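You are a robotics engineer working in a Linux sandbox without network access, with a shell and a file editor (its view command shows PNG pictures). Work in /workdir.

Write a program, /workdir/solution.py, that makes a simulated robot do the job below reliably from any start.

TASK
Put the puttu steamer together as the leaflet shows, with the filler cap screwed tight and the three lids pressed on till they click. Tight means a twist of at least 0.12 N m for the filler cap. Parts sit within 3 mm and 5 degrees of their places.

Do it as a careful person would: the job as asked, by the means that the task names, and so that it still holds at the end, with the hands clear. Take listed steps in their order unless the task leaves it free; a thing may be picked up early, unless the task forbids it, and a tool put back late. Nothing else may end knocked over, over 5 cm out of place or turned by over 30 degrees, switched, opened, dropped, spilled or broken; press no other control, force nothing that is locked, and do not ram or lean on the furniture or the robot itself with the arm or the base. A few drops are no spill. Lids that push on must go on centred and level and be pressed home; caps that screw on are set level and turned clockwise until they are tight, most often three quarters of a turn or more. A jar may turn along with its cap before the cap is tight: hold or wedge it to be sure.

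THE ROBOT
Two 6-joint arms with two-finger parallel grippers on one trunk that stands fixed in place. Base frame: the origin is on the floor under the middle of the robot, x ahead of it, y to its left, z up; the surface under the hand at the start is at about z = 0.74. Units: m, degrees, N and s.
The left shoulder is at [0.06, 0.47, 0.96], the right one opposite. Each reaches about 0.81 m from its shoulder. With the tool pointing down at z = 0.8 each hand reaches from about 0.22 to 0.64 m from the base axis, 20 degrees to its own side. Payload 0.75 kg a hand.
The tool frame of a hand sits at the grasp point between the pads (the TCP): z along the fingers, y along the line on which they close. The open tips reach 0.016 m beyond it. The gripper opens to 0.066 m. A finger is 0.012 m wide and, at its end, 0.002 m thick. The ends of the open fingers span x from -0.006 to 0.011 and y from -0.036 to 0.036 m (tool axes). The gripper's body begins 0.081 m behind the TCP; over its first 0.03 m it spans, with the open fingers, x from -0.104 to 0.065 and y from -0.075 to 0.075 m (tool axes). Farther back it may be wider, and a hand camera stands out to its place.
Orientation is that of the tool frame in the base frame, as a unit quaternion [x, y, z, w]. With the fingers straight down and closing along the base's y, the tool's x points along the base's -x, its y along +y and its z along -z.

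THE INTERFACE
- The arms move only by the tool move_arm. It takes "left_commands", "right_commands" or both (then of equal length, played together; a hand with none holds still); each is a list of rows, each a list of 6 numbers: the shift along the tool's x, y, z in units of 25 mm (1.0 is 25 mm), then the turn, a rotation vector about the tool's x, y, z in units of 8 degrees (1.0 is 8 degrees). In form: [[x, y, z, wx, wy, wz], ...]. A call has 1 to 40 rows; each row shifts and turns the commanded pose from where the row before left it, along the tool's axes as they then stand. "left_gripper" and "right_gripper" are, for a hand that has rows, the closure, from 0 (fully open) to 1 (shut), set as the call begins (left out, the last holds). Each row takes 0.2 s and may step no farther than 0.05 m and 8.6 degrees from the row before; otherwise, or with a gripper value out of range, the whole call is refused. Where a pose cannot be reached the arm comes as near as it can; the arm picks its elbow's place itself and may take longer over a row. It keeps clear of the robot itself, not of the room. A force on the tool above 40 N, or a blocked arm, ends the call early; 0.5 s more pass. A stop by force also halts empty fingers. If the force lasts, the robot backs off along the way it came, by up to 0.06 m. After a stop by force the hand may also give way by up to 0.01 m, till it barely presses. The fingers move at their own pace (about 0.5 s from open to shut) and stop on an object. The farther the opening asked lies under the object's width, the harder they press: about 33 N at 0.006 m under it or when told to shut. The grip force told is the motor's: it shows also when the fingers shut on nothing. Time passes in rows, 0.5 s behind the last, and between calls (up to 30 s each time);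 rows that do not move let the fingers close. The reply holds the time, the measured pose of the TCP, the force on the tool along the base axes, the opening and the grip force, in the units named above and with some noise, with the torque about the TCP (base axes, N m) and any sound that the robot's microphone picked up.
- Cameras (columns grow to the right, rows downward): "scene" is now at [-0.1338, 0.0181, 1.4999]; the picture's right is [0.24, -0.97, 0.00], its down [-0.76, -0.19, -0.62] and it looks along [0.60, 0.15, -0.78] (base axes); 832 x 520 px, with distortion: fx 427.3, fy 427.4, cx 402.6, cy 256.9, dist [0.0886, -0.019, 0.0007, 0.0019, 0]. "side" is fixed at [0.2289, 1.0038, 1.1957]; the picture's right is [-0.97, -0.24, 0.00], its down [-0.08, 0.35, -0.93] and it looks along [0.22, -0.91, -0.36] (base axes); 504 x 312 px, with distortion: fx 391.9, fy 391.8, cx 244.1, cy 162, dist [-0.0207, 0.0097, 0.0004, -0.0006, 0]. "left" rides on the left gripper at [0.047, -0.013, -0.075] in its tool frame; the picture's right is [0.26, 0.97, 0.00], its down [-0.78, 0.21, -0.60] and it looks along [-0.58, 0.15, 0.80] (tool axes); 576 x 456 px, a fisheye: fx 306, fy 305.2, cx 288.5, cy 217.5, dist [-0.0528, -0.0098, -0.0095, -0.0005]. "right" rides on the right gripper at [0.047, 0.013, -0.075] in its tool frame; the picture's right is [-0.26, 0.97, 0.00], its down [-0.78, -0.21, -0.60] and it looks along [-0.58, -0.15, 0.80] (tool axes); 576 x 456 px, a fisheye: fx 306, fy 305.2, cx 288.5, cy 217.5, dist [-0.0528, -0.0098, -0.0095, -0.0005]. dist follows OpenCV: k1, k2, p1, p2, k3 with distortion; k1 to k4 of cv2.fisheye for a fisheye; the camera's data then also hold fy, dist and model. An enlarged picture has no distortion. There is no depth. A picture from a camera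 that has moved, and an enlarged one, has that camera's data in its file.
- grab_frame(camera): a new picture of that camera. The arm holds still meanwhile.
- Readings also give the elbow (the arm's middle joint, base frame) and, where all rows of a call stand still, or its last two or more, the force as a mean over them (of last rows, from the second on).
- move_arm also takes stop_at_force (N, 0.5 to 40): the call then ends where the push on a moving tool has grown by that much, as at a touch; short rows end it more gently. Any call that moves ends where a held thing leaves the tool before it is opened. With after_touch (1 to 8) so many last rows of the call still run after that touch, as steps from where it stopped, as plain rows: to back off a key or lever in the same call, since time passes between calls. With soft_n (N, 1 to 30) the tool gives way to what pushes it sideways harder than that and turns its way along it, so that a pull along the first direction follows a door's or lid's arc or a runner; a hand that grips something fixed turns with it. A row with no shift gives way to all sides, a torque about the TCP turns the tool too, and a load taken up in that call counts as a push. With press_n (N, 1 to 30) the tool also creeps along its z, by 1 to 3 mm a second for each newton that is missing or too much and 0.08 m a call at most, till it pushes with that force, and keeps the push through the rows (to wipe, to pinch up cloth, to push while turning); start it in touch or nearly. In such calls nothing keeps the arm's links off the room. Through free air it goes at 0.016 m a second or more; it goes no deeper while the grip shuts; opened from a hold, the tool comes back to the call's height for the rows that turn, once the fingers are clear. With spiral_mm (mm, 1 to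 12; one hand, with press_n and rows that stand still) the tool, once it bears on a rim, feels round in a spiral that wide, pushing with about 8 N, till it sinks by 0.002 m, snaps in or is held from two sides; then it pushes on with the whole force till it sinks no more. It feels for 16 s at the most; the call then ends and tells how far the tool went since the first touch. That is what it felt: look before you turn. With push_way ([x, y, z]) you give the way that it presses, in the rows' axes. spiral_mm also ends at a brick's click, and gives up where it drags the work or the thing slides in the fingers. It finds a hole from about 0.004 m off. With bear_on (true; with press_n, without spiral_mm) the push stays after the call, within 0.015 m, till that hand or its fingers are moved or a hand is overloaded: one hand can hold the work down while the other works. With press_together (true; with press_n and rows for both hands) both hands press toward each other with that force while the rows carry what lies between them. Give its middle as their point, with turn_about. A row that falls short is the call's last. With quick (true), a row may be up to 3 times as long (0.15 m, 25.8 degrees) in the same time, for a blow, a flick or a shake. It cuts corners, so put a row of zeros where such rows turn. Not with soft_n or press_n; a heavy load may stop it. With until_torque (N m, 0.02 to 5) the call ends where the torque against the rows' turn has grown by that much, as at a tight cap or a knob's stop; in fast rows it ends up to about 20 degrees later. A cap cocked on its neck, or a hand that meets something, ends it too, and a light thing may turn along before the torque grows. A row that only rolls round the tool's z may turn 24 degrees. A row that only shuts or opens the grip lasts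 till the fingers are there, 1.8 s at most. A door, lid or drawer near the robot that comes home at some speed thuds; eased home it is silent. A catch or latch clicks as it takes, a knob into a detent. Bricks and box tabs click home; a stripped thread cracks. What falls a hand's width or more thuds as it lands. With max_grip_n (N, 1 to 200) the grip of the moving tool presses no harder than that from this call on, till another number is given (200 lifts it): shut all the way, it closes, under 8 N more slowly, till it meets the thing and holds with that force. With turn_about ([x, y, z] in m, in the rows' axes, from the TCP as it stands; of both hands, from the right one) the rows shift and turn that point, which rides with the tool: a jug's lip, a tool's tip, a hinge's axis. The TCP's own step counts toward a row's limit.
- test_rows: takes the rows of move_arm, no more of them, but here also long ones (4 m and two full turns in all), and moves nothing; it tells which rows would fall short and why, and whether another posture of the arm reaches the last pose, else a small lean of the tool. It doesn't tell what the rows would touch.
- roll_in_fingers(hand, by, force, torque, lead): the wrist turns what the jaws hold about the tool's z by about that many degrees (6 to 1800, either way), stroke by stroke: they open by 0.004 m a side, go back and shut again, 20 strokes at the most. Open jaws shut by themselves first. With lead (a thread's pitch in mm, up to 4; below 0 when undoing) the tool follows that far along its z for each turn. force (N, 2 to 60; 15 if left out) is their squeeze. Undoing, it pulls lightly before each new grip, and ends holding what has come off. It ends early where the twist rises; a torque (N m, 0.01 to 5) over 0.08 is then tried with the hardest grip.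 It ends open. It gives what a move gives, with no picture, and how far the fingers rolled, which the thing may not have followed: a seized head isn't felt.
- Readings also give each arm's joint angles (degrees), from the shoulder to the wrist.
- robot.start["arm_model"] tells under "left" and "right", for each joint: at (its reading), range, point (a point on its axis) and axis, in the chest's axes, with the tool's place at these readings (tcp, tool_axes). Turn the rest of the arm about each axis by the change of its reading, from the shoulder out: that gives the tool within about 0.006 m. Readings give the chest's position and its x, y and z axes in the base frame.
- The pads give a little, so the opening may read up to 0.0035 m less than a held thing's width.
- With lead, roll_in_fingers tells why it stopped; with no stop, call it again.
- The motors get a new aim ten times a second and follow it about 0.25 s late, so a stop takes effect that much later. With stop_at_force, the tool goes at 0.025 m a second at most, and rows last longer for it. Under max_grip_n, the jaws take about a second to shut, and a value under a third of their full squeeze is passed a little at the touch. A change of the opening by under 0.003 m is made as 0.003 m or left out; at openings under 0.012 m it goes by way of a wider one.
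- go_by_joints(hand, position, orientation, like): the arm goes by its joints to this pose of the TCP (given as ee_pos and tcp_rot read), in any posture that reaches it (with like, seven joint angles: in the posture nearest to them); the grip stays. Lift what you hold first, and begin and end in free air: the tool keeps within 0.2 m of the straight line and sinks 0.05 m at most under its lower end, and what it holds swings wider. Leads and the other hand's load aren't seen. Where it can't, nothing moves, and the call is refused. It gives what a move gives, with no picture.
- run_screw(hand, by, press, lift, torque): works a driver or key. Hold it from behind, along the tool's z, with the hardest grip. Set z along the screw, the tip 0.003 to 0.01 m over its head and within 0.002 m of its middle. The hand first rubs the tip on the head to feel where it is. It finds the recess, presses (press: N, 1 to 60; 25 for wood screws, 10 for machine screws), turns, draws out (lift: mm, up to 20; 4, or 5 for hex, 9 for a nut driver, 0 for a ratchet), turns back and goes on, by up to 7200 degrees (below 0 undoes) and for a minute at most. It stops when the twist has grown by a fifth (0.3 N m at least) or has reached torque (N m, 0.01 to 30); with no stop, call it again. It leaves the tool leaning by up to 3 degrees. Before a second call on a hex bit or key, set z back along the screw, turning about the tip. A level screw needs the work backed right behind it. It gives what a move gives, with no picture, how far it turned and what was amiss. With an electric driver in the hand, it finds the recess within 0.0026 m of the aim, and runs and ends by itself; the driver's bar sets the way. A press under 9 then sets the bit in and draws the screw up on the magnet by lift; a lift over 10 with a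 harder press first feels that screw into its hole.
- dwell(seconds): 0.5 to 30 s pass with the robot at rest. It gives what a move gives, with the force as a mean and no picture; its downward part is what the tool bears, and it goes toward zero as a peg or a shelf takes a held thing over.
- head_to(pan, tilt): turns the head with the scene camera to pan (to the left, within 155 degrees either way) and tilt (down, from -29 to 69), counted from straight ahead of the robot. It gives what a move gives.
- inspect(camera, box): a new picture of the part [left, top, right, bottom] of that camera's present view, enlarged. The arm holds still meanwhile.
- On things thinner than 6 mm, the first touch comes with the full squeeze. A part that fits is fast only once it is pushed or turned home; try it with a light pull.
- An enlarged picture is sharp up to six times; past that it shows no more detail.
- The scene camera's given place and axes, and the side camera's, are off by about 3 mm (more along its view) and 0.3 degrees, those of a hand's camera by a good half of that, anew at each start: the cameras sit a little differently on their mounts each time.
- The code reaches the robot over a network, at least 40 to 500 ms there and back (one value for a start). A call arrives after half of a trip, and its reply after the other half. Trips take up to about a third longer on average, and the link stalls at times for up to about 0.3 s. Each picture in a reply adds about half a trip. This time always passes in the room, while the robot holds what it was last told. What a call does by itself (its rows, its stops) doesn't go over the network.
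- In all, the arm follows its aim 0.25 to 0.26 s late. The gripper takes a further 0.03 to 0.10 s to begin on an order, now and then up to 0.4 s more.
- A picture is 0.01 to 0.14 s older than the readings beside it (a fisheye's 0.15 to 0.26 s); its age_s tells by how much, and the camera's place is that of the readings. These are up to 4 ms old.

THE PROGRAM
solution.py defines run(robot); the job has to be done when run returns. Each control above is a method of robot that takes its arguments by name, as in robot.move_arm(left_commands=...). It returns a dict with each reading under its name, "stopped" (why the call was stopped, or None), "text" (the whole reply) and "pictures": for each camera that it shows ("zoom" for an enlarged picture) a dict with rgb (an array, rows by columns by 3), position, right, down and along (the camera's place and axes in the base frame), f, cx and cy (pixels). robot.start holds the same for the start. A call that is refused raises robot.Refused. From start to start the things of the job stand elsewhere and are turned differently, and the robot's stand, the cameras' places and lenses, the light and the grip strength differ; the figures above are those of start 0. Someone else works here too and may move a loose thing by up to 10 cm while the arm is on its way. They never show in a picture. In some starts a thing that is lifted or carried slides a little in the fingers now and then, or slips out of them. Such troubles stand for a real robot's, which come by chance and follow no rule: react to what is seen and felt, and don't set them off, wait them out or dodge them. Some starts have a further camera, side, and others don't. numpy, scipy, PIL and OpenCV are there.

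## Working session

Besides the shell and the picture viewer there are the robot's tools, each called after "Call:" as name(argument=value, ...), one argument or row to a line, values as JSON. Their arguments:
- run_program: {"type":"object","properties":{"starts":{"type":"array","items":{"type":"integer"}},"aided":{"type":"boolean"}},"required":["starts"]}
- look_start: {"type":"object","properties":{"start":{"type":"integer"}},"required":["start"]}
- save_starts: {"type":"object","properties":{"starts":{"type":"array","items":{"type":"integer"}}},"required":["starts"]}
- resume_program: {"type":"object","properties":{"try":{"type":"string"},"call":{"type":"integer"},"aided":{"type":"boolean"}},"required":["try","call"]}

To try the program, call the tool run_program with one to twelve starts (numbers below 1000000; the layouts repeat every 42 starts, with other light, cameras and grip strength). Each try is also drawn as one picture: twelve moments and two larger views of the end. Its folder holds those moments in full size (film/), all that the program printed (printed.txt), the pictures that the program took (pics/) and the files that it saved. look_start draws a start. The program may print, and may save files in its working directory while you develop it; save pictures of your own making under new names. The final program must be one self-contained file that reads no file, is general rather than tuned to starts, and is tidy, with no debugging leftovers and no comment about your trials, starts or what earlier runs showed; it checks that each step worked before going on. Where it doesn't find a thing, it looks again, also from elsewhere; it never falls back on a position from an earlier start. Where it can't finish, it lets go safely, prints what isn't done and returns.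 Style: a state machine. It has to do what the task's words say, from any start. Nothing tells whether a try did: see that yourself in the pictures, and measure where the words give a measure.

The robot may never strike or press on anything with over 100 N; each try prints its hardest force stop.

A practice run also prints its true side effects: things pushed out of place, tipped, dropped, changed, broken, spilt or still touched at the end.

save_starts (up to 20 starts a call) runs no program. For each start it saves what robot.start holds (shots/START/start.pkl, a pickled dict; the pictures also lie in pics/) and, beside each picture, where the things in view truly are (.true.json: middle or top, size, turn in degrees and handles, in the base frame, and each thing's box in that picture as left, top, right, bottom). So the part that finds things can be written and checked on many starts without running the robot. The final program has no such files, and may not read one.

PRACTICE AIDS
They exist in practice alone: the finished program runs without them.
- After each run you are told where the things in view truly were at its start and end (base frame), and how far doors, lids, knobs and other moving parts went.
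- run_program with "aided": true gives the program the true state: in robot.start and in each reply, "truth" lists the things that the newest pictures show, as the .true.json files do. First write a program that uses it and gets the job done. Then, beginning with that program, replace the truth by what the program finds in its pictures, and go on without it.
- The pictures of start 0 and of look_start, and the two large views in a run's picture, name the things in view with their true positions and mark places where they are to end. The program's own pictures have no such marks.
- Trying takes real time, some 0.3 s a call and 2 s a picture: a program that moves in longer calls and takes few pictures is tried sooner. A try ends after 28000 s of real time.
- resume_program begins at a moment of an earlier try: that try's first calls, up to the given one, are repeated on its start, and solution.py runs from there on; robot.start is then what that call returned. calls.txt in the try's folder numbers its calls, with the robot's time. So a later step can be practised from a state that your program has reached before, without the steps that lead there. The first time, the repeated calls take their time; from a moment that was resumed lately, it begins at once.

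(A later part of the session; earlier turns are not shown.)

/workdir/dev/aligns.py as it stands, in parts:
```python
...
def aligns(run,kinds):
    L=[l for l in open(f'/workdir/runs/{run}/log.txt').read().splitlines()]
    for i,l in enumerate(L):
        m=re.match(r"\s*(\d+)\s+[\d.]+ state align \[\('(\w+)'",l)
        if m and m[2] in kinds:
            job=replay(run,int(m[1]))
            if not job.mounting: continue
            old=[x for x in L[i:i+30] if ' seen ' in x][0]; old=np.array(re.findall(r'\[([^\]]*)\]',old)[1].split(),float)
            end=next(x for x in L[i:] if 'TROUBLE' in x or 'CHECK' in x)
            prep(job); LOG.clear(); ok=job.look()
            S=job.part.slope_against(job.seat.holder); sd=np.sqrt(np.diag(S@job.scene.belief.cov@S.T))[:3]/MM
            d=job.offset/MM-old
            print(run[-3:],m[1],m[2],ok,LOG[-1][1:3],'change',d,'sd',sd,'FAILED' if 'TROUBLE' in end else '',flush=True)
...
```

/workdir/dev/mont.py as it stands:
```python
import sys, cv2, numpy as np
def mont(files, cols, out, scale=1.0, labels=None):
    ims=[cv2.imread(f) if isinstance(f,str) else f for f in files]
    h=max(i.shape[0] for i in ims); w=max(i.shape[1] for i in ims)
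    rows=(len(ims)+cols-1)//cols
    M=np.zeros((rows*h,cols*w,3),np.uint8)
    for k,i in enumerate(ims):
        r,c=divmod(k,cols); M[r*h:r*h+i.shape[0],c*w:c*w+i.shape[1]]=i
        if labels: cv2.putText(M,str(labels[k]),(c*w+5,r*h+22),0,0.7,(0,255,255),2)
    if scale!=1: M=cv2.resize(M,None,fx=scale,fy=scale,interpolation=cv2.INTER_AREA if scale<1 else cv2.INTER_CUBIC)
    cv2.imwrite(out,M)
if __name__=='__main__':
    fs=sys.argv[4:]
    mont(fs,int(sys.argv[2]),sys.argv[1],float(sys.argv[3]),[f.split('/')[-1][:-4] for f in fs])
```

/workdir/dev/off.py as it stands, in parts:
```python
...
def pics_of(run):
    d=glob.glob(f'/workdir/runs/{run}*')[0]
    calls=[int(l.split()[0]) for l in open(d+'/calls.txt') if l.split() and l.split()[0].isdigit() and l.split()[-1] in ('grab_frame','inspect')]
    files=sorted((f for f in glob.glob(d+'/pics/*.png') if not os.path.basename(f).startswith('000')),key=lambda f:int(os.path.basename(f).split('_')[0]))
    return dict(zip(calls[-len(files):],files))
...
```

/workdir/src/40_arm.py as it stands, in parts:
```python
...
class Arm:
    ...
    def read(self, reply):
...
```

```bash
cd /workdir; cat src/20_parts.py; cat src/60_plan.py
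```

```text
# ---------------------------------------------------------------- the parts (mm, from the middle of each foot)

NOZZLES, NOZZLE_TOP, PLATE_TOP = 52 * heading(np.radians([0.0, 120.0, 240.0])), 30.4, 10


def rim(r, z, at=(0, 0, 0), weight=1.0):
    """A circular edge."""
    return ("rim", r, z, z, np.array(at, float), weight)


def brow(r, z, weight=1.0):
    """The far side of a circular edge."""
    return ("brow", r, z, z, np.zeros(3), weight)


def wall(r, low, high, at=(0, 0, 0), weight=1.0):
    """The two sides of a cylinder, as seen from the eye."""
    return ("wall", r, low, high, np.array(at, float), weight)


def solid(inner, outer, low, high, at=(0, 0, 0)):
    """A hollow cylinder that hides what is behind it and that the hands must not hit."""
    return (at[0], at[1], inner, outer, low, high)


EDGES = {
    "pot": [rim(85, 85), rim(72.6, 84.6)],
    "plate": [rim(86.9, 9.9), wall(9, 12, 35), rim(9, 36.5, weight=0.5)]
    + [edge for at in NOZZLES for edge in
       (rim(4.65, 30.5, at, 2.0), rim(19.5, 30.4, at, 0.6), rim(21.5, 28.4, at, 0.6), rim(21.5, 10.3, at, 0.4))],
    "cap": [rim(12.5, 14), wall(12.9, 1, 13), rim(12.9, 0.5, weight=0.5)],
    "ring": [rim(28, 7), rim(22.3, 6.9), rim(27.9, 0.3, weight=0.6)],
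    "tube": [rim(23.4, 150, weight=1.5), wall(25, 48, 148), wall(25, 2, 42, weight=0.5), rim(28.2, 44.7, weight=0.7),
             rim(25, 0, weight=0.4)],
    "sleeve": [rim(26, 49.8, weight=1.5), rim(29.6, 48), wall(29.8, 3, 47), rim(29.8, 2.2, weight=0.6)],
    "sieve": [rim(21, 2.4, weight=1.5), wall(1.3, 10, 105, weight=0.7), wall(5.4, 111, 122), rim(5.3, 110.2),
              brow(5.4, 122.6, 1.5), rim(4.2, 124.3)],
    "lid": [rim(27, 8.6), rim(27.5, 0, weight=0.5), wall(7.9, 18, 24), rim(7.9, 17), rim(7.2, 25.2, weight=0.7)],
}
SOLIDS = {
    "pot": [solid(73, 85, 83, 85), solid(84, 93, 28, 58), solid(72, 84, 10, 72), solid(0, 62, 0, 10)],
    "plate": [solid(0, 87, 7, 10), solid(0, 9, 10, 36.5), solid(0, 5.7, 36, 44.6)]
    + [solid(0, 21.5, 10, 28.5, at) for at in NOZZLES] + [solid(0, 19.5, 28, 30.4, at) for at in NOZZLES],
    "cap": [solid(0, 12.8, 0, 14)],
    "ring": [solid(22.3, 28, 0, 7)],
    "tube": [solid(23.2, 25, 0, 150), solid(23.2, 28.2, 42.5, 45)],
    "sleeve": [solid(26, 29.8, 0, 49)],
    "sieve": [solid(0, 21, 0, 2.5), solid(0, 1.5, 2, 110), solid(0, 5.4, 110, 124)],
    "lid": [solid(0, 27.4, 0, 8.6), solid(0, 5, 8, 17), solid(0, 7.8, 17, 25)],
}
HEIGHT = {kind: max(body[5] for body in bodies) for kind, bodies in SOLIDS.items()}
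RADIUS = {kind: max(body[3] for body in bodies) for kind, bodies in SOLIDS.items()}
SKIN = {kind: np.vstack([(x, y, z) + outer * heading(np.linspace(0, 2 * np.pi, 4 + int(outer / 2), endpoint=False))
                         for x, y, _, outer, low, high in bodies
                         for z in np.linspace(low, high, 2 + int((high - low) / 15))]) * MM
        for kind, bodies in SOLIDS.items()}
COUNT = {"pot": 1, "plate": 1, "cap": 1, "ring": 3, "tube": 3, "sleeve": 3, "sieve": 3, "lid": 3}


class Part(Frame):
    """One part of the steamer."""

    def __init__(self, belief, kind):
        super().__init__(belief)
        self.kind = kind

    def at(self, height):
        """The point on its axis at that height in mm."""
        return apply(self.T, UP * height * MM)

    @property
    def stack(self):
        """Itself and the parts that bear it."""
        return [self] + (self.parent.stack if isinstance(self.parent, Part) else [])

    @property
    def middle(self):
        return self.at(HEIGHT[self.kind] / 2)

    @property
    def extent(self):
        return np.hypot(RADIUS[self.kind], HEIGHT[self.kind] / 2) * MM

    @property
    def skin(self):
        return apply(self.T, SKIN[self.kind])

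    @property
    def top(self):
        return self.skin[:, 2].max()

    def outline(self, eye, angle):
        """Points on its edges, about that angle apart for the eye, with their directions and weights."""
        T = self.T
        eye = apply(inverse(T), eye) / MM
        points, ways, weights = [], [], []
        for shape, r, low, high, at, weight in EDGES[self.kind]:
            step = angle * norm(eye - at - (low + high) / 2 * UP)
            if shape != "wall":
                out = heading(np.linspace(0, 2 * np.pi, int(np.clip(2 * np.pi * r / step, 12, 120)), endpoint=False))
                out = out[out @ eye < r] if shape == "brow" else out
                z, way = np.full(len(out), low), np.cross(UP, out)
            else:
                dx, dy = (eye - at)[:2]
                if np.hypot(dx, dy) < 1.3 * r:
                    continue
                n = int(np.clip((high - low) / step, 3, 30))
                out = heading(np.arctan2(dy, dx) + np.arccos(r / np.hypot(dx, dy)) * np.repeat([1, -1], n))
                z, way = np.tile(np.linspace(low, high, n), 2), np.tile(UP, (2 * n, 1))
            points.append(at + r * out + z[:, None] * UP)
            ways.append(way)
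            weights.append(np.full(len(z), weight))
        return apply(T, np.vstack(points) * MM), np.vstack(ways) @ T[:3, :3].T, np.hstack(weights)

    def hides(self, points, eye):
        """Which of the points it hides from the eye."""
        back = inverse(self.T)
        p = apply(back, points) / MM
        ray = apply(back, eye) / MM - p + 1e-9
        hidden = np.zeros(len(p), bool)
        for x, y, inner, outer, low, high in SOLIDS[self.kind]:
            ends = np.clip([(low + 0.7 - p[:, 2]) / ray[:, 2], (high - 0.7 - p[:, 2]) / ray[:, 2]], 0, 1)
            first, last = ends.min(0), ends.max(0)
            q, d = p[:, :2] - (x, y), ray[:, :2]
            nearest = np.clip(-(q * d).sum(1) / (d * d).sum(1), first, last)
            near, one, other = (norm(q + t[:, None] * d) for t in (nearest, first, last))
            hidden |= (last > first) & (near < outer - 0.6) & (np.maximum(one, other) > inner + 0.6)
        return hidden

    def distance(self, points):
        """How far each point is from it (m)."""
        p = apply(inverse(self.T), points) / MM
        gaps = []
        for x, y, inner, outer, low, high in SOLIDS[self.kind]:
            r, z = np.hypot(p[..., 0] - x, p[..., 1] - y), p[..., 2]
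            across, along = np.maximum(inner - r, r - outer), np.maximum(low - z, z - high)
            gaps.append(np.hypot(np.maximum(across, 0), np.maximum(along, 0)) + np.minimum(np.maximum(across, along), 0))
        return np.min(gaps, 0) * MM


# ---------------------------------------------------------------- planning grips and ways

# How each part is held: that point along the finger lies at that height on the part, with the tips no lower than
# floor (mm); the opening before and the force; the leans of the tool to choose from, best first (degrees; below 0
# the camera is on the upper side, from where it sees down through the part).
Grip = namedtuple("Grip", "pad height floor width opening force leans")
GRIPS = {
    "plate": Grip(4, 27, 13, 18, 34, 40, (0, 10, -10, 20, -20)),
    "cap": Grip(8, 9.5, 2, 25.8, 42, 30, (0, -15, 15, 30, -30)),
    "ring": Grip(14, 6.9, 1.2, 5.7, 18, 200, (0, -10, 10, -20, 20, 30)),
    "tube": Grip(0, 126, 100, 50, 66, 25, (-30, -38, -22, -46, 20, 30, 40, 50)),
    "sleeve": Grip(2, 28, 12, 59.6, 66, 15, (-30, -22, -38, -46, 20, 30, 40, 50)),
    "sieve": Grip(5, 118, 100, 10.8, 32, 25, (-30, -38, -46, -54, 30, 40, 50, 60)),
    "lid": Grip(8, 21, 11.5, 15.8, 34, 40, (-20, -30, 10, 20, 30, -40, 40, 50)),
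}
# What fits closely is hooked on: held askew with its low side beyond the rim, drawn against that and then swung down.
# For each stage: its height over the rim, its shift toward the high side (mm) and its tilt (degrees).
HOOKS = {
    "ring": [(14, -4.5, 22), (3, -4.5, 22), (2, 1.0, 22), (-4.8, 1.0, 2)],
    "sleeve": [(16, -5, 22), (4.5, -5, 22), (4.5, 4, 22), (-8, 4, 3), (-14, 0, 0)],
    "lid": [(16, -5, 22), (4.5, -5, 22), (4.5, 3, 22), (-4, 3, 0), (-4, 0, 0)],
}
HOVER = 0.03
RING_WALL = 25.1
Seat = namedtuple("Seat", "holder offset stroke spare within yaws")
Way = namedtuple("Way", "cost hold yaw q short")
ANY_YAW = np.radians(np.arange(0, 360, 10))


def hold_for(kind, lean):
    """The part's pose in the tool's frame when it is held with that lean."""
    grip, lean = GRIPS[kind], np.radians(lean)
    height = max(grip.height, grip.floor + (16 - grip.pad) * np.cos(lean) + 6 * abs(np.sin(lean)))
    aside = {"cap": (0, 0), "ring": (2, -RING_WALL)}.get(kind, (2, 0))  # the cap on the wrist's axis, the soft ring by its wall
    return pose(np.r_[aside, grip.pad] * MM) @ inverse(pose(UP * height * MM, spin(1, np.pi - lean)))


def fallen(part):
    return part.kind != "ring" and part.axis[2] < 0.7


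def hung(part):
    """Whether it is a ring that lies round a nozzle."""
    return part.kind == "ring" and isinstance(part.parent, Part) \
        and norm((apply(part.parent.T, NOZZLES * MM) - part.middle)[:, :2]).min() < 0.012


def presented(part):
    """The pose in which the fingers take a part, and the turns about its axis to choose from."""
    if part.axis[2] > 0.98 or not hung(part):
        return part.T, ANY_YAW
    high = unit(-part.axis * (1, 1, 0))  # a ring that hangs on a nozzle is taken by its high side, and the pinch levels it
    tilt = 0.14 * (high @ unit(part.parent.pos - part.pos) > 0.2)  # away from the cap
    rot = turn(tilt * np.cross(high, UP)) @ np.column_stack([np.cross(high, UP), high, UP])
    pinched = part.middle + RING_WALL * MM * swing(UP, part.axis) @ high
    pinched[2] = max(pinched[2] - 0.002, part.parent.at(NOZZLE_TOP - 0.6 + 10 * tilt)[2])
    return pose(pinched - rot @ (0, RING_WALL, HEIGHT["ring"] / 2) * MM, rot), np.radians([0, 8, -8, 16, -16])


def holds_for(part):
    """The holds to choose from, best first. A fallen part is taken from its side, wherever it can be reached."""
    if fallen(part) and part.kind == "sieve":  # its knob lies so low that only the very tips get round it
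        return [shifted(hold_for("sieve", side * lean), 7.5 * MM * UP) for lean in (74, 86, 62) for side in (-1, 1)]
    if fallen(part):
        return [hold_for(part.kind, side * lean) @ pose(UP * lower * HEIGHT[part.kind] * MM)
                for lean in (50, 66, 82) for lower in (0.16, 0, 0.4) for side in (-1, 1)]
    return [hold_for(part.kind, lean) for lean in GRIPS[part.kind].leans]


def parted(kind, less=0):
    """The opening at which the fingers let go of a part."""
    return min(OPEN, (GRIPS[kind].width + (24 if kind == "ring" else 10) - less) * MM)


def bare(hold):
    """How much of a held part stands out below the fingertips (mm)."""
    return apply(inverse(hold), FINGERTIPS)[2] / MM


def strain(q):
    """A cost for postures near a limit or a singularity; infinite for those that won't do."""
    degrees = np.degrees(q)
    cost = (np.maximum(40 - degrees[..., 2], 0) / 15) ** 2 + (np.maximum(30 - degrees[..., 4], 0) / 12) ** 2 \
        + (degrees[..., 3] / 40) ** 2 + abs(degrees[..., 5]) / 2000 + (np.maximum(abs(degrees[..., 5]) - 160, 0) / 12) ** 2
    return np.where(within_range(q, 5) & (degrees[..., 2] > 15) & (degrees[..., 4] > 10), cost, np.inf)


class Planner:
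    def __init__(self, scene):
        self.scene, self.failed = scene, []

    def distance(self, points, parts, most=0.03):
        """For each set of points, how near it comes to the parts."""
        least = np.full(len(points), most)
        low, high = points.min((0, 1)), points.max((0, 1))
        for part in parts:
            middle, reach = part.middle, part.extent + most
            if norm(middle - np.clip(middle, low, high)) < reach:
                close = ((points - middle) ** 2).sum(-1) < reach ** 2
                if close.any():
                    np.minimum.at(least, np.nonzero(close)[0], part.distance(points[close]))
        return least

    def clearance(self, arm, q, gap, held=None, hold=None, met=()):
        """At each posture, how near the arm and what it holds come to other things, and the hand to what is to be met."""
        tools = arm.tool(q)
        places = arm.chain(q + arm.play(q))[0]
        forearm = places[:, 3, None] + np.linspace(0, 1, 12)[:, None] * (places[:, 2] - places[:, 3])[:, None]
        hand = apply(tools, np.vstack([finger_points(one) for one in np.atleast_1d(gap)] + [BODY_POINTS]))
        load = [apply(tools @ hold, SKIN[held.kind])] if held else []
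        parts = [part for part in self.scene.parts if part is not held]
        others, touched = [part for part in parts if part not in met], [part for part in parts if part in met]
        ground = min([self.scene.board.pos[2]] + [part.skin[:, 2].min() for part in touched])
        wide = [self.distance(points, others) for points in [hand] + load] + [self.distance(forearm, parts, 0.08) - 0.045]
        if not met:
            wide += [points[..., 2].min(1) - ground for points in [hand] + load]
        return np.min(wide, 0), np.minimum(self.distance(hand, touched), hand[..., 2].min(1) - ground + 0.002)

    def ways(self, arm, target, hold, yaws, heights, check, tries=7):
        """The best few ways to have a part, held so, at the target and at the heights above it."""
        tools = target @ pose(rot=spin(2, yaws)) @ inverse(hold)
        q = arm.solve(shifted(tools[:, None], heights[:, None] * UP))
        costs = strain(q).max(1) + np.where(abs(np.diff(q, axis=1)).max((1, 2)) < 1, 0, np.inf)
        for failed in self.failed:
            costs += 1.5 * (abs(q[:, -1] - failed).max(1) < 0.25)
        found, order = [], np.argsort(costs)
        for k in np.r_[order[::3], order[1::3], order[2::3]] if hold[2, 2] < -0.99 else order:
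            if np.isfinite(costs[k]) and sum(way.cost < costs[k] + 1 for way in found) < tries:
                cost, short = check(q[k])
                if np.isfinite(cost):
                    found.append(Way(costs[k] + cost, hold, yaws[k], q[k], short))
        return sorted(found, key=lambda way: way.cost)

    def ways_to_take(self, arm, part, hold):
        met, leeway = (part.stack + self.scene.all("cap"), 0.001) if hung(part) else (part.stack, 0)
        among_nozzles = part.kind in ("ring", "lid") and part.parent in self.scene.all("plate") and not hung(part)

        def check(q):
            wide, close = self.clearance(arm, q, GRIPS[part.kind].opening * MM, met=met)
            room = min(wide.min(), close.min()) if among_nozzles else wide.min()
            return (crowding(room) if wide.min() > 0.004 and close.min() > -leeway else np.inf), 0.0

        target, yaws = presented(part)
        return self.ways(arm, target, hold, yaws, np.array([0, 0.3, 0.6, 1]) * hover(target @ inverse(hold), part.top), check)

    def met_at(self, seat):
        """What bears a seat, and what is already on its axis."""
        bearers, at = getattr(seat.holder, "stack", [seat.holder]), seat_pose(seat)[:3, 3]
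        return bearers + [part for part in self.scene.parts if norm((part.pos - at)[:2]) < 0.01]

    def hooking(self, arm, part, hold, seat, tool, margin):
        """The cost and the tool's poses of the best way to hook a part on, from where the tool holds it level on the rim."""
        level, best = tool @ hold, (np.inf, None)
        inward = unit((arm.shoulder - level[:3, 3]) * (1, 1, 0))
        for high in [unit(tool[:3, 1] * (1, 1, 0))] if part.kind == "ring" else [inward, -inward]:
            tools = np.array([pose(level[:3, 3] + (max(up, -0.2 - bare(hold)) * UP + aside * high) * MM,
                                   turn(np.radians(tilt) * np.cross(high, UP)) @ level[:3, :3])
                              for up, aside, tilt in HOOKS[part.kind]]) @ inverse(hold)
            q = arm.solve(tools)
            if within_range(q, 1 + 4 * margin).all() and abs(q - arm.solve(tool)).max() < 0.9:
                wide = self.clearance(arm, q, GRIPS[part.kind].width * MM, part, hold, self.met_at(seat))[0].min()
                cost = min(strain(q).max(), 50) + crowding(wide)
                if wide > 0.001 + 0.003 * margin and cost < best[0]:
                    best = cost, tools
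        return best

    def ways_to_seat(self, arm, part, hold, seat):
        heights = np.r_[np.arange(0, seat.stroke, 0.006 if seat.spare else 0.012), seat.stroke + np.array([0, 0.9]) * HOVER]
        if part.kind == "ring" and seat.spare:
            heights = heights[-2:]
        met, hooked = self.met_at(seat), part.kind in HOOKS and seat.holder is not self.scene.board

        def check(q):
            wide, close = self.clearance(arm, q, parted(part.kind, 4), part, hold, met)
            stop = np.nonzero((wide < 0.004) | (close < {"sieve": 0.0025, "ring": -0.002}.get(part.kind, 0.0005)))[0].max(initial=-1) + 1
            if stop == len(heights) or heights[stop] > seat.spare:
                return np.inf, 0.0
            tool = arm.tool(q[0])
            if not within_range(arm.solve(shifted(tool, UP * hover(tool, apply(tool @ hold, UP * HEIGHT[part.kind] * MM)[2]))), 3):
                return np.inf, 0.0
            hooking = self.hooking(arm, part, hold, seat, arm.tool(q[-2]), 1)[0] if hooked else 0
            return crowding(wide[stop:]).mean() + (heights[stop] - heights[0]) / 0.012 + 0.3 * hooking, heights[stop]

        return self.ways(arm, seat_pose(seat), hold, seat.yaws, heights, check)

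    def transfer(self, arm, part, seat):
        """The best pair of ways to take the part and to seat it, with their cost; None if there is none."""
        best = None
        for rank, hold in enumerate(holds_for(part)):
            if best and best[0] < 0.5 * rank + 1:
                break
            takes = self.ways_to_take(arm, part, hold)
            seats = takes and self.ways_to_seat(arm, part, hold, seat._replace(yaws=ANY_YAW))
            for take, put in itertools.product(takes, seats):
                askew = abs(wrapped(put.yaw - take.yaw - seat.yaws)).min()
                cost = 0.5 * rank + take.cost + put.cost + ((take.q[0, 5] - put.q[0, 5]) / 2) ** 2 + (askew / 0.15) ** 2
                if not best or cost < best[0]:
                    best = cost, take, put
        return best

    def viewpoints(self, arm, target, distances):
        """Postures from which a hand's camera looks down at a point."""
        def check(q):
            room = self.clearance(arm, q, OPEN)[0].min()
            return (crowding(room) if room > 0.015 else np.inf), 0.0

        for distance, lean in itertools.product(distances, np.radians([0, -20, 20, 40])):
            ways = self.ways(arm, pose(target), pose((-0.02, 0, distance), spin(1, np.pi - lean)), ANY_YAW, np.array([0, 0.01]), check)
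            if ways:
                return [way.q[0] for way in ways]
        return []

    def route(self, arm, goal):
        """Postures that lead from the present one to the goal, well clear of everything, and the room at any posture."""
        hold = arm.load and inverse(arm.T) @ arm.load.T
        gaps = arm.gap if arm.load else (arm.gap, OPEN * (1 - arm.closure))  # the fingers may move on the way

        def room(q):
            return self.clearance(arm, q, gaps, arm.load, hold)[0]

        ends = np.array([arm.q, goal])
        rooms, tips = room(ends), arm.tool(ends)[:, :3, 3]

        def toll(q):
            tools, left = arm.tool(q), room(q)
            allowed = np.minimum((rooms - 0.002 + 0.06 * norm(tools[:, None, :3, 3] - tips)).min(1), 0.018)
            upright = not arm.load or (tools @ hold)[:, 2, 2] > min(0.8, arm.load.axis[2] - 0.15)
            return np.where(upright & (left >= allowed), 1 + crowding(left - 0.01), np.inf)

        def detours(q, rises, sides):
            shifts = [spin(2, q[0]) @ (-back, aside, up) for up in rises for back in (0, 0.05, 0.11, 0.19) for aside in sides]
            found = arm.solve(shifted(arm.tool(q), np.array(shifts)))
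            return found[np.isfinite(strain(found)) & (abs(found - q).max(1) < 1.8)]

        for sides in ((0,), (0, 0.04, -0.04, 0.1, -0.1)):
            nodes = np.vstack([ends] + [detours(q, (0.005, 0.025, 0.05, 0.09, 0.15, 0.23), sides) for q in ends]
                              + [detours(ends.mean(0), (0.08, 0.16, 0.24), sides)])
            way = cheapest_way(nodes[np.isfinite(toll(nodes)) | (np.arange(len(nodes)) < 2)], toll)
            if way is not None:
                return way, room
        raise Trouble(f"no free way for the {arm.name} arm")


def cheapest_way(nodes, toll):
    """The cheapest way from the first posture to the second by way of the others; toll is a length's cost at a posture."""
    lengths = norm((nodes[:, None] - nodes) * (0.55, 0.55, 0.4, 0.15, 0.25, 0.1)) + 1e-6
    extra = 0.01 * (np.minimum(toll(nodes), 10) - 1)
    costs, checked = 1.1 * lengths + 0.06 + extra + extra[:, None], set()
    for _ in range(600):
        before = dijkstra(costs, indices=1, return_predecessors=True)[1]
        if before[0] < 0:
            break
        route = [0]
        while route[-1] != 1:
            route.append(before[route[-1]])
        unchecked = set(zip(route, route[1:])) - checked
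        if not unchecked:
            return nodes[route[1:]]
        for i, j in unchecked:
            shares = (1 - np.cos(np.linspace(0, np.pi, 5 + int(lengths[i, j] / 0.012)))) / 2
            tolls = toll(nodes[i] + shares[:, None] * (nodes[j] - nodes[i]))
            costs[i, j] = costs[j, i] = 0.06 + lengths[i, j] * np.diff(shares) @ (tolls[1:] + tolls[:-1]) / 2
            checked |= {(i, j), (j, i)}
    return None


def hover(tool, top):
    """How far a tool has to rise from its grip for the fingertips to be well above that height."""
    return max(1.2 * HOVER, top + 0.04 - tool[2, 3])


def crowding(room):
    return (np.maximum(0.02 - room, 0) / 0.008) ** 2


def seat_pose(seat):
    return seat.holder.T @ pose(np.asarray(seat.offset) * MM)
```

```bash
cd /workdir; awk '$1>=120 && $1<=192' runs/039_start43/log.txt | grep -v "pose\|fallen " | cut -c1-190; ls runs/039_start43/ runs/039_start43/film; ls runs/039_start43/ov | head -80
```

```text
 120  221.3 followed 0.18 True [-16.26  35.17  69.31  -0.24  75.53 128.93] [ 0.15  0.23 -0.22  0.1   0.08  0.15] [-15.45  14.06 -53.53  -0.12  39.39   8.55] [-0.99  0.9  -3.43 -0.01  2.52  0
 121  224.6 followed 0.18 True [-31.7   60.63  29.56  -0.32  89.75 137.36] [-0.02 -0.43  0.26 -0.17 -0.11  0.06] [-15.3   25.68 -39.96   0.02  14.3    8.58] [-0.29  0.49 -0.76  0.    0.27  0
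 121  224.6 state align [('ring', 0)] left cpu 26 wall 601
 122  226.6 followed 0.07 True [-30.25  57.46  34.91  -0.14  87.85 138.72] [-0.02 -0.02 -0.28  0.08  0.29  0.05] [ 1.44 -3.6   5.61  0.02 -2.02  1.42] [ 0.36 -0.86  1.32  0.   -0.46  0.36] [
 124  229.5 DROP [540.14 218.4  887.52]
 124  229.5 state recover [('ring', 0)] left cpu 26 wall 614
 125  230.7 state release [('ring', 0)] left cpu 26 wall 617
 127  233.8 followed 0.03 False [-29.85  56.25  36.3   -0.11  87.74 139.05] [ 0.03  0.3  -0.13  0.02 -0.26  0.05] [ 0.38 -1.15  1.18  0.05  0.06  0.38] [ 0.09 -0.29  0.29  0.01  0.02  0.09] 
 128  236.1 followed 0.07 True [-29.88  56.07  29.33  -0.13  94.98 139.04] [-0.02 -0.03  0.4   0.   -0.45  0.1 ] [-0.    0.12 -7.1   0.    6.98  0.04] [ 0.    0.12 -1.37  0.    1.25  0.01] [
 129  237.4 state check [('ring', 0)] left cpu 26 wall 628
 131  237.4 look True 0 0.85/895 plate 0.83/495 | 0.90/1242 plate 0.84/683 u 1.0 low:
 131  237.4 look False 0 0.77/1044 ring 0.41/162 plate 0.83/482 | 0.84/1366 ring 0.36/148 plate 0.84/659 u 2.6 low:ring 0.39/310
 131  237.4 look False 1 0.77/1043 ring 0.40/161 plate 0.84/482 | 0.85/1369 ring 0.43/149 plate 0.84/661 u 2.0 low:ring 0.42/310
 131  237.4 look False 3 0.78/1044 ring 0.43/162 plate 0.84/482 | 0.86/1369 ring 0.46/141 plate 0.84/669 u 1.1 low:ring 0.44/303
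 131  237.4 state look_again [('ring', 0)] left cpu 34 wall 644
 133  250.1 followed 0.28 True [-31.2   50.84  41.52  -0.45  87.19 -49.56] [ 0.01 -0.02  0.21  0.03 -0.02  0.05] [  -1.32   -5.14   12.13   -0.27   -7.78 -188.54] [-0.06 -0.22  0.51 -0.01 -0
 133  250.1 state check [('ring', 0)] left cpu 34 wall 655
 135  250.1 look True 0 0.89/863 plate 0.83/451 | 0.91/1242 plate 0.86/683 u 2.0 low:
 135  250.1 look False 0 0.83/980 ring 0.45/137 plate 0.83/433 | 0.86/1372 ring 0.42/127 plate 0.86/686 u 2.0 low:ring 0.44/264
 135  250.1 look False 1 0.83/980 ring 0.46/137 plate 0.83/433 | 0.87/1373 ring 0.47/128 plate 0.86/686 u 1.6 low:ring 0.46/265
 135  250.1 look False 3 0.82/998 ring 0.44/157 plate 0.84/431 | 0.85/1396 ring 0.40/154 plate 0.86/683 u 1.5 low:ring 0.42/311
 135  250.1 state look_again [('ring', 0)] left cpu 41 wall 667
 137  262.3 followed 0.28 True [-27.47  54.9   34.15  -0.49  90.48  94.1 ] [-0.01 -0.33  0.55 -0.05 -0.24 -0.06] [  3.75   4.15  -7.27  -0.05   3.33 143.71] [ 0.22  0.24 -0.42 -0.    0.19  8
 137  262.3 state check [('ring', 0)] left cpu 41 wall 692
 139  262.3 look True 0 0.87/1143 plate 0.86/359 | 0.91/1242 plate 0.85/683 u 1.5 low:
 139  262.3 look False 0 0.81/1288 ring 0.40/138 plate 0.86/366 | 0.85/1359 ring 0.30/119 plate 0.85/681 u 1.2 low:ring 0.36/257
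 139  262.3 look False 1 0.82/1288 ring 0.41/138 plate 0.85/366 | 0.85/1359 ring 0.30/119 plate 0.85/681 u 1.1 low:ring 0.36/257
 139  262.3 look False 3 0.82/1269 ring 0.45/119 plate 0.86/366 | 0.85/1358 ring 0.31/117 plate 0.85/682 u 0.9 low:ring 0.38/236
 139  262.3 TROUBLE the ring is not seen in its place
 139  262.3 state recover [('ring', 0)] left cpu 49 wall 708
 141  274.0 followed 0.07 True [-27.44  58.19  17.24  -0.43 104.08  94.18] [ 0.02  0.04 -0.04 -0.11  0.18  0.05] [  0.     3.04 -16.27   0.    13.24   0.01] [ 0.    0.64 -2.25  0.    1.61  0
 141  274.0 state review [('ring', 0)] left cpu 49 wall 725
 143  278.5 followed 0.28 True [25.15 -6.03 94.4  -0.48 91.09 61.74] [-0.05  0.17 -0.41 -0.04  0.19 -0.06] [ 52.61 -64.13  77.02  -0.15 -12.74 -32.38] [ 2.83 -3.45  4.15 -0.01 -0.69 -1.74] [
 144  278.5 look True 0 0.86/1360 plate 0.85/682 u 0.4 low:ring 0.34/119
 151  278.5 look False 0 0.84/1178 ring 0.27/118 u 1.0 low:ring 0.27/118
 151  278.5 look False 1 0.84/1178 ring 0.29/119 u 0.8 low:ring 0.29/119
 151  278.5 look False 3 0.85/1182 ring 0.37/113 u 2.2 low:ring 0.37/113
 151  278.5 lost ring [0.54 0.2  0.84] 0.5356 222
 153  278.5 fallen! [538.38 218.3  854.9 ] [-0.05  0.47  0.88] 0.9867 215
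 153  278.5 state resume [('ring', 0)] left cpu 56 wall 767
 153  278.5 state choose [('ring', 0)] left cpu 56 wall 767
 153  278.5 plans [(5.9, 'left', array([0.54, 0.22, 0.85]), 0)]
 153  278.5 state approach [('ring', 0)] left cpu 58 wall 769
 155  293.2 followed 0.28 True [-15.57  45.65  62.71 -30.29  63.54  41.81] [ 0.06  0.03  0.19  0.02 -0.05  0.09] [-40.71  51.87 -32.02 -29.99 -27.36 -19.96] [-1.93  2.46 -1.52 -1.42 -1.3  -0
 156  293.2 look True 0 0.87/885 ring 0.87/204 u 1.6 low:
 156  293.2 state grasp [('ring', 0)] left cpu 58 wall 785
 157  296.9 followed 0.045 True [-15.49  48.75  65.13 -31.75  58.76  45.03] [ 0.01  0.1  -0.13 -0.03  0.18  0.02] [ 0.14  3.14  2.62 -1.44 -4.83  3.31] [ 0.    0.28  0.19 -0.15 -0.41  0.29] 
 158  298.1 grasp ring 0.0048 [ 0.09  0.21  0.99 -0.02 -0.16  0.06]
 159  300.5 followed 0.05 True [-15.48  46.26  63.37 -30.53  62.26  42.57] [-0.    0.23 -0.36  0.07  0.09 -0.16] [ 0.   -2.35 -1.93  1.25  3.68 -2.52] [ 0.   -0.27 -0.26  0.14  0.46 -0.3 ] [
 159  300.5 state carry [('ring', 0)] left cpu 58 wall 803
 159  300.5 way 1.67 [-26.92  56.65  42.25  -0.54  80.58   2.24] 0.0204
 160  303.1 state recover [('ring', 0)] left cpu 58 wall 811
 161  304.4 state release [('ring', 0)] left cpu 58 wall 813
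 163  307.4 followed 0.03 False [-21.71  48.49  38.8  -14.78  87.83  17.89] [ 0.08 -0.35  0.19 -0.14 -0.09  0.21] [-0.5  -0.4  -0.43  0.09  0.72 -0.7 ] [-0.12 -0.1  -0.11  0.02  0.18 -0.18] 
 164  309.7 followed 0.07 True [-21.79  50.08  29.48 -14.69  95.56  15.74] [-0.02 -0.08 -0.51 -0.09  0.21  0.  ] [ 0.    1.24 -9.12 -0.06  7.64 -1.93] [ 0.    0.33 -1.76 -0.03  1.38 -0.35] [
 165  310.9 state check [('ring', 0)] left cpu 58 wall 824
 167  310.9 look True 0 0.90/815 plate 0.89/295 | 0.93/1242 plate 0.90/683 u 1.3 low:
 167  310.9 look False 0 0.85/900 ring 0.45/113 plate 0.90/267 | 0.86/1364 ring 0.32/142 plate 0.90/663 u 2.8 low:ring 0.38/255
 167  310.9 look False 1 0.85/901 ring 0.47/113 plate 0.90/268 | 0.87/1363 ring 0.35/138 plate 0.90/666 u 2.3 low:ring 0.40/251
 167  310.9 look False 3 0.85/901 ring 0.42/113 plate 0.91/268 | 0.86/1373 ring 0.34/145 plate 0.90/669 u 1.6 low:ring 0.38/258
 167  310.9 state look_again [('ring', 0)] left cpu 66 wall 840
 169  322.7 followed 0.28 True [ -31.5    57.04   30.38   -0.47   92.16 -109.9 ] [ 0.06  0.08  0.05 -0.06 -0.1  -0.05] [  -9.7     6.95    0.47   14.14   -3.19 -125.61] [-0.66  0.47  0.03  0
 169  322.7 state check [('ring', 0)] left cpu 66 wall 855
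 171  322.7 look True 0 0.89/804 plate 0.92/463 | 0.94/1242 plate 0.91/683 u 1.7 low:
 171  322.7 look False 0 0.81/964 ring 0.43/174 plate 0.93/449 | 0.86/1423 ring 0.36/181 plate 0.91/683 u 1.4 low:ring 0.40/355
 171  322.7 look False 1 0.81/964 ring 0.43/174 plate 0.93/449 | 0.86/1423 ring 0.38/181 plate 0.91/683 u 1.2 low:ring 0.41/355
 171  322.7 look False 3 0.81/964 ring 0.43/174 plate 0.93/449 | 0.86/1423 ring 0.40/181 plate 0.91/683 u 1.0 low:ring 0.42/355
 171  322.7 state look_again [('ring', 0)] left cpu 74 wall 867
 173  335.2 followed 0.28 True [-27.7   51.75  40.02  -0.5   87.78  63.91] [-0.09  0.17  0.    0.08  0.24 -0.15] [  3.89  -5.19  10.13  -0.17  -4.77 173.77] [ 0.18 -0.24  0.47 -0.01 -0.22  8
 173  335.2 state check [('ring', 0)] left cpu 74 wall 888
 175  335.2 look True 0 0.89/1007 plate 0.95/439 | 0.94/1242 plate 0.90/683 u 2.0 low:
 175  335.2 look False 0 0.82/1160 ring 0.37/165 plate 0.94/427 | 0.88/1381 ring 0.42/142 plate 0.90/680 u 2.1 low:ring 0.39/307
 175  335.2 look False 1 0.82/1157 ring 0.37/164 plate 0.94/425 | 0.88/1379 ring 0.41/141 plate 0.90/679 u 1.7 low:ring 0.39/305
 175  335.2 look False 3 0.83/1122 ring 0.36/116 plate 0.94/438 | 0.87/1381 ring 0.31/132 plate 0.90/690 u 2.0 low:ring 0.34/248
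 175  335.2 TROUBLE the ring is not seen in its place
 175  335.2 state recover [('ring', 0)] left cpu 83 wall 906
 177  348.3 followed 0.07 True [-27.61  52.56  27.68  -0.52  98.96  64.11] [ 0.    0.1   0.16 -0.1  -0.18  0.01] [  0.     1.1  -12.52  -0.    11.42  -0.  ] [ 0.    0.28 -1.53 -0.    1.25 -0
 177  348.3 state review [('ring', 0)] left cpu 83 wall 920
 179  352.6 followed 0.28 True [25.16 -6.01 94.35 -0.51 91.09 61.75] [-0.19  0.02  0.22  0.01 -0.11 -0.23] [ 52.78 -58.47  66.85  -0.11  -8.13  -2.35] [ 3.25 -3.61  4.12 -0.01 -0.5  -0.14] [
 180  352.6 look True 0 0.87/1361 plate 0.91/682 u 0.3 low:ring 0.20/120
 187  352.6 look False 0 0.86/1178 ring 0.22/118 u 1.0 low:ring 0.22/118
 187  352.6 look False 1 0.86/1178 ring 0.24/118 u 0.8 low:ring 0.24/118
 187  352.6 look False 3 0.87/1171 ring 0.25/110 u 0.9 low:ring 0.25/110
 187  352.6 lost ring [0.54 0.2  0.84] 0.4212 211
 189  352.6 fallen! [519.91 195.49 856.69] [ 0.23 -0.68  0.7 ] 0.3659 125
 190  352.6 fallen! [442.59 207.96 857.85] [-0.3  -0.58  0.76] 0.2923 233
 191  352.6 fallen! [507.37 231.96 853.32] [0.04 0.41 0.91] 0.2873 222
 192  352.6 fallen! [700.33 136.62 759.94] [0.04 0.26 0.96] 0.5139 183
runs/039_start43/:
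calls.txt
film
film.png
log.txt
ov
pics
printed.txt
solution.py
st

runs/039_start43/film:
00_0s.png
01_31s.png
02_67s.png
03_110s.png
04_172s.png
05_246s.png
06_310s.png
07_439s.png
08_604s.png
09_744s.png
10_876s.png
11_1010s.png
0021_0a.jpg
0024_0a.jpg
0027_0a.jpg
0032_0a.jpg
0035_0a.jpg
0038_0a.jpg
0041_0a.jpg
0048_0a.jpg
0048_1a.jpg
0056_0a.jpg
0056_0b.jpg
0056_0d.jpg
0056_1a.jpg
0056_1b.jpg
0056_1d.jpg
0059_0a.jpg
0066_0a.jpg
0066_0b.jpg
0066_0d.jpg
0066_1a.jpg
0066_1b.jpg
0066_1d.jpg
0069_0a.jpg
0069_0b.jpg
0069_0d.jpg
0069_1a.jpg
0069_1b.jpg
0069_1d.jpg
0080_0a.jpg
0089_0a.jpg
0098_0a.jpg
0112_0a.jpg
0112_1a.jpg
0115_0a.jpg
0131_0a.jpg
0131_0b.jpg
0131_0d.jpg
0131_1a.jpg
0131_1b.jpg
0131_1d.jpg
0135_0a.jpg
0135_0b.jpg
0135_0d.jpg
0135_1a.jpg
0135_1b.jpg
0135_1d.jpg
0139_0a.jpg
0139_0b.jpg
0139_0d.jpg
0139_1a.jpg
0139_1b.jpg
0139_1d.jpg
0144_0a.jpg
0151_0a.jpg
0151_0b.jpg
0151_0d.jpg
0156_0a.jpg
0167_0a.jpg
0167_0b.jpg
0167_0d.jpg
0167_1a.jpg
0167_1b.jpg
0167_1d.jpg
0171_0a.jpg
0171_0b.jpg
0171_0d.jpg
0171_1a.jpg
0171_1b.jpg
0171_1d.jpg
0175_0a.jpg
0175_0b.jpg
0175_0d.jpg
0175_1a.jpg
0175_1b.jpg
0175_1d.jpg
0180_0a.jpg
0187_0a.jpg
0187_0b.jpg
0187_0d.jpg
0197_0a.jpg
```

```bash
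cd /workdir; awk '$1>=159 && $1<=161' runs/039_start43/log.txt | cut -c1-250; cat runs/039_start43/printed.txt | head -20; cat dev/tail.py | head -80; cat dev/surv.py
```

```text
 159  300.5 followed 0.05 True [-15.48  46.26  63.37 -30.53  62.26  42.57] [-0.    0.23 -0.36  0.07  0.09 -0.16] [ 0.   -2.35 -1.93  1.25  3.68 -2.52] [ 0.   -0.27 -0.26  0.14  0.46 -0.3 ] [ 0.04 -2.03 -1.08  0.02  0.32 -0.3 ] [ 0.04 -0.06 -0.24  0.0
 159  300.5 state carry [('ring', 0)] left cpu 58 wall 803
 159  300.5 way 1.67 [-26.92  56.65  42.25  -0.54  80.58   2.24] 0.0204
 160  303.1 STOPPED stopped in row 9 (left hand): the held thing left the tool; the commanded pose is now the measured one
 160  303.1 TROUBLE the left arm was stopped: stopped in row 9 (left hand): the held thing left the tool; the commanded pose is now the measured one
 160  303.1 state recover [('ring', 0)] left cpu 58 wall 811
 161  304.4 state release [('ring', 0)] left cpu 58 wall 813
align: dropped on purpose
check: the ring is not seen in its place
carry: the left arm was stopped: stopped in row 9 (left hand): the held thing left the tool; the commanded pose is now the measured one
check: the ring is not seen in its place
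carry: the left arm was stopped: stopped in row 5 (left hand): the held thing left the tool; the commanded pose is now the measured one
check: the ring is not seen in its place
check: the ring doesn't sit in its place
check: the ring doesn't sit in its place
check: the ring doesn't sit in its place
check: the ring doesn't sit in its place
check: the ring doesn't sit in its place
check: the ring doesn't sit in its place
check: the ring doesn't sit in its place
Not done: ring 1, ring 2, ring 3
todo [('ring', 0)] 3 wall 2124
import pickle, time, os
np.set_printoptions(precision=2, suppress=True, linewidth=200)
class Proxy:
    def __init__(s, robot, n=0): s.r, s.n, s.start, s.Refused, s.t = robot, n, robot.start, robot.Refused, 0
    def __getattr__(s, name):
        if name.startswith('__'): raise AttributeError(name)
        def f(**k):
            s.n += 1; r = getattr(s.r, name)(**k); s.t = r.get('t', s.t); s.last = r
            if r.get('truth'): s.truth = r['truth']
            for line in r['text'].splitlines():
                if any(w in line.lower() for w in ('sound', 'hear', 'click', 'thud', 'crack')): note('HEARD', line)
            if r.get('stopped'): note('STOPPED', r['stopped'])
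            return r
        return f
class P(pickle.Pickler):
    def persistent_id(s, o): return 'robot' if isinstance(o, Proxy) else ('c', o.__name__) if isinstance(o, type) and globals().get(o.__name__) is o and o.__module__ == Job.__module__ else None
class U(pickle.Unpickler):
    def persistent_load(s, i): return ROBOT if i == 'robot' else globals()[i[1]]
def overlay(view, fit):
    im = view.rgb[..., ::-1].copy(); im[view.free == 0] = im[view.free == 0] * 0.7 + np.array([40, 0, 0])
    for trace, hit in fit.hits:
        if trace.view is view:
            for (u, v), h in zip(np.round(trace.uv).astype(int), hit): im[v, u] = (0, 255, 0) if h else (0, 0, 255)
    return im
def note(tag, *a):
    log = open('log.txt', 'a'); head = f'{ROBOT.n:4d} {ROBOT.t:6.1f}'
    if tag == "state":
        job, st = a; a = (st.__name__, job.todo[:1], job.arm and job.arm.name, f'cpu {time.process_time():.0f} wall {time.time() - T0:.0f}')
        os.makedirs('st', exist_ok=True); ov = job.scene.overview
        if ov is not None: ov.rgb = ov.image = ov.smooth = ov.free = None
        with open(f'st/{ROBOT.n}.pkl', 'wb') as f: P(f).dump((job, st.__name__))
    if tag == 'look':
        fit, focus, good, lvl = a; os.makedirs('ov', exist_ok=True); out = []
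        for k, v in enumerate(fit.views):
            cv2.imwrite(f'ov/{ROBOT.n:04d}_{k}{'abcd'[lvl]}.jpg', overlay(v, fit), [cv2.IMWRITE_JPEG_QUALITY, 93])
            out.append('%.2f/%d' % fit.match(None, v) + ''.join(' %s %.2f/%d' % ((p.kind,) + fit.match(p, v)) for p in focus))
        a = (good, lvl, ' | '.join(out), 'u %.1f' % norm(fit.u), 'low:' + ','.join('%s %.2f/%d' % ((p.kind,) + fit.match(p)) for p in fit.parts if fit.match(p)[0] < .6 and fit.match(p)[1] > 25))
    if tag == 'grasp': a = a[:2] + (a[2] * np.repeat([1000, 57.3], 3),)
    if tag == 'confirm': a = (a[0], a[1] * 1000, '%.2f/%d' % a[2])
    print(head, tag, *[round(x, 4) if isinstance(x, float) else x for x in a], file=log)
def run(robot):
    global ROBOT, T0
    T0 = time.time(); ROBOT = Proxy(robot)
    LEAFLET[:] = [s for s in LEAFLET if s[0] not in SKIP and s not in SKIP]
    if RESUME:
        ROBOT.n = RESUME[1]; job, name = U(open(f'/workdir/runs/{RESUME[0]}/st/{RESUME[1]}.pkl', 'rb')).load()
        job.troubles.clear(); job.missed = getattr(job, "missed", Counter())
        job.run(getattr(job, RESUME[2] if len(RESUME) > 2 else name.lstrip("_")))
    else:
        job = Job(ROBOT)
        job.run()
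    note('state', job, job.review)
    print('todo', job.todo[:1], len(job.todo), 'wall', round(time.time() - T0))
# replay the head survey of a run offline: surv.py RUN
exec(open('/workdir/dev/off.py').read())
def survey(run):
    d=glob.glob(f'/workdir/runs/{run}*')[0]
    files=sorted((f for f in glob.glob(d+'/pics/*.png') if not os.path.basename(f).startswith('000')),key=lambda f:int(os.path.basename(f).split('_')[0]))
    class R:
        Refused=RuntimeError; start=pickle.load(open('/workdir/shots/0/start.pkl','rb'))
        def head_to(s,**k): pass
        def dwell(s,**k): pass
        def grab_frame(s,**k):
            f=files.pop(0); s.last=f; return {'pictures':{f[:-4].split('_')[-1]:pic(f)}}
        inspect=grab_frame
    job=Job(R()); sc=job.scene
    for arm in sc.arms: arm.q=arm.solve(tool_pose(arm,25,0.27,1.07,0,60)); arm.known=None,None
    sc.aim_head(); tiles=sc.tiles()
    return job,tiles
if __name__=='__main__':
    job,tiles=survey(sys.argv[1]); job.scene.find(tiles); print([p.kind for p in job.scene.missing])
    fit=Fit([v for v,_ in tiles],job.scene.parts).refine(); mont([overlay(v,fit) for v in fit.views],2,'/workdir/tmp/m.png')
```

```bash
cd /workdir; cat > tmp/e.py <<'E'
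import sys; sys.path.insert(0,'/workdir/dev')
exec(open('/workdir/dev/off.py').read())
import re
ims=[]
for run in ['039_start43','039_start48','039_start51','039_start52']:
    P=pics_of(run)
    L=open(f'/workdir/runs/{run}/log.txt').read().splitlines()
    ns=[]
    for l in L:
        if 'lost ring' in l: ns.append(int(l.split()[0]))
    print(run,ns)
    for n in ns[:3]:
        k=n+1
        im=cv2.imread(P[k])[...,::-1].copy(); cv2.putText(im,f'{run[-2:]}:{k}',(10,30),0,1,(255,0,0),2); ims.append(cv2.resize(im,(520,325)))
mont(ims,3,'/workdir/tmp/m.png')
E
python3 tmp/e.py
```

```text
039_start43 [151, 187, 320]
039_start48 []
039_start51 [153, 237]
039_start52 [183, 333, 478]
```

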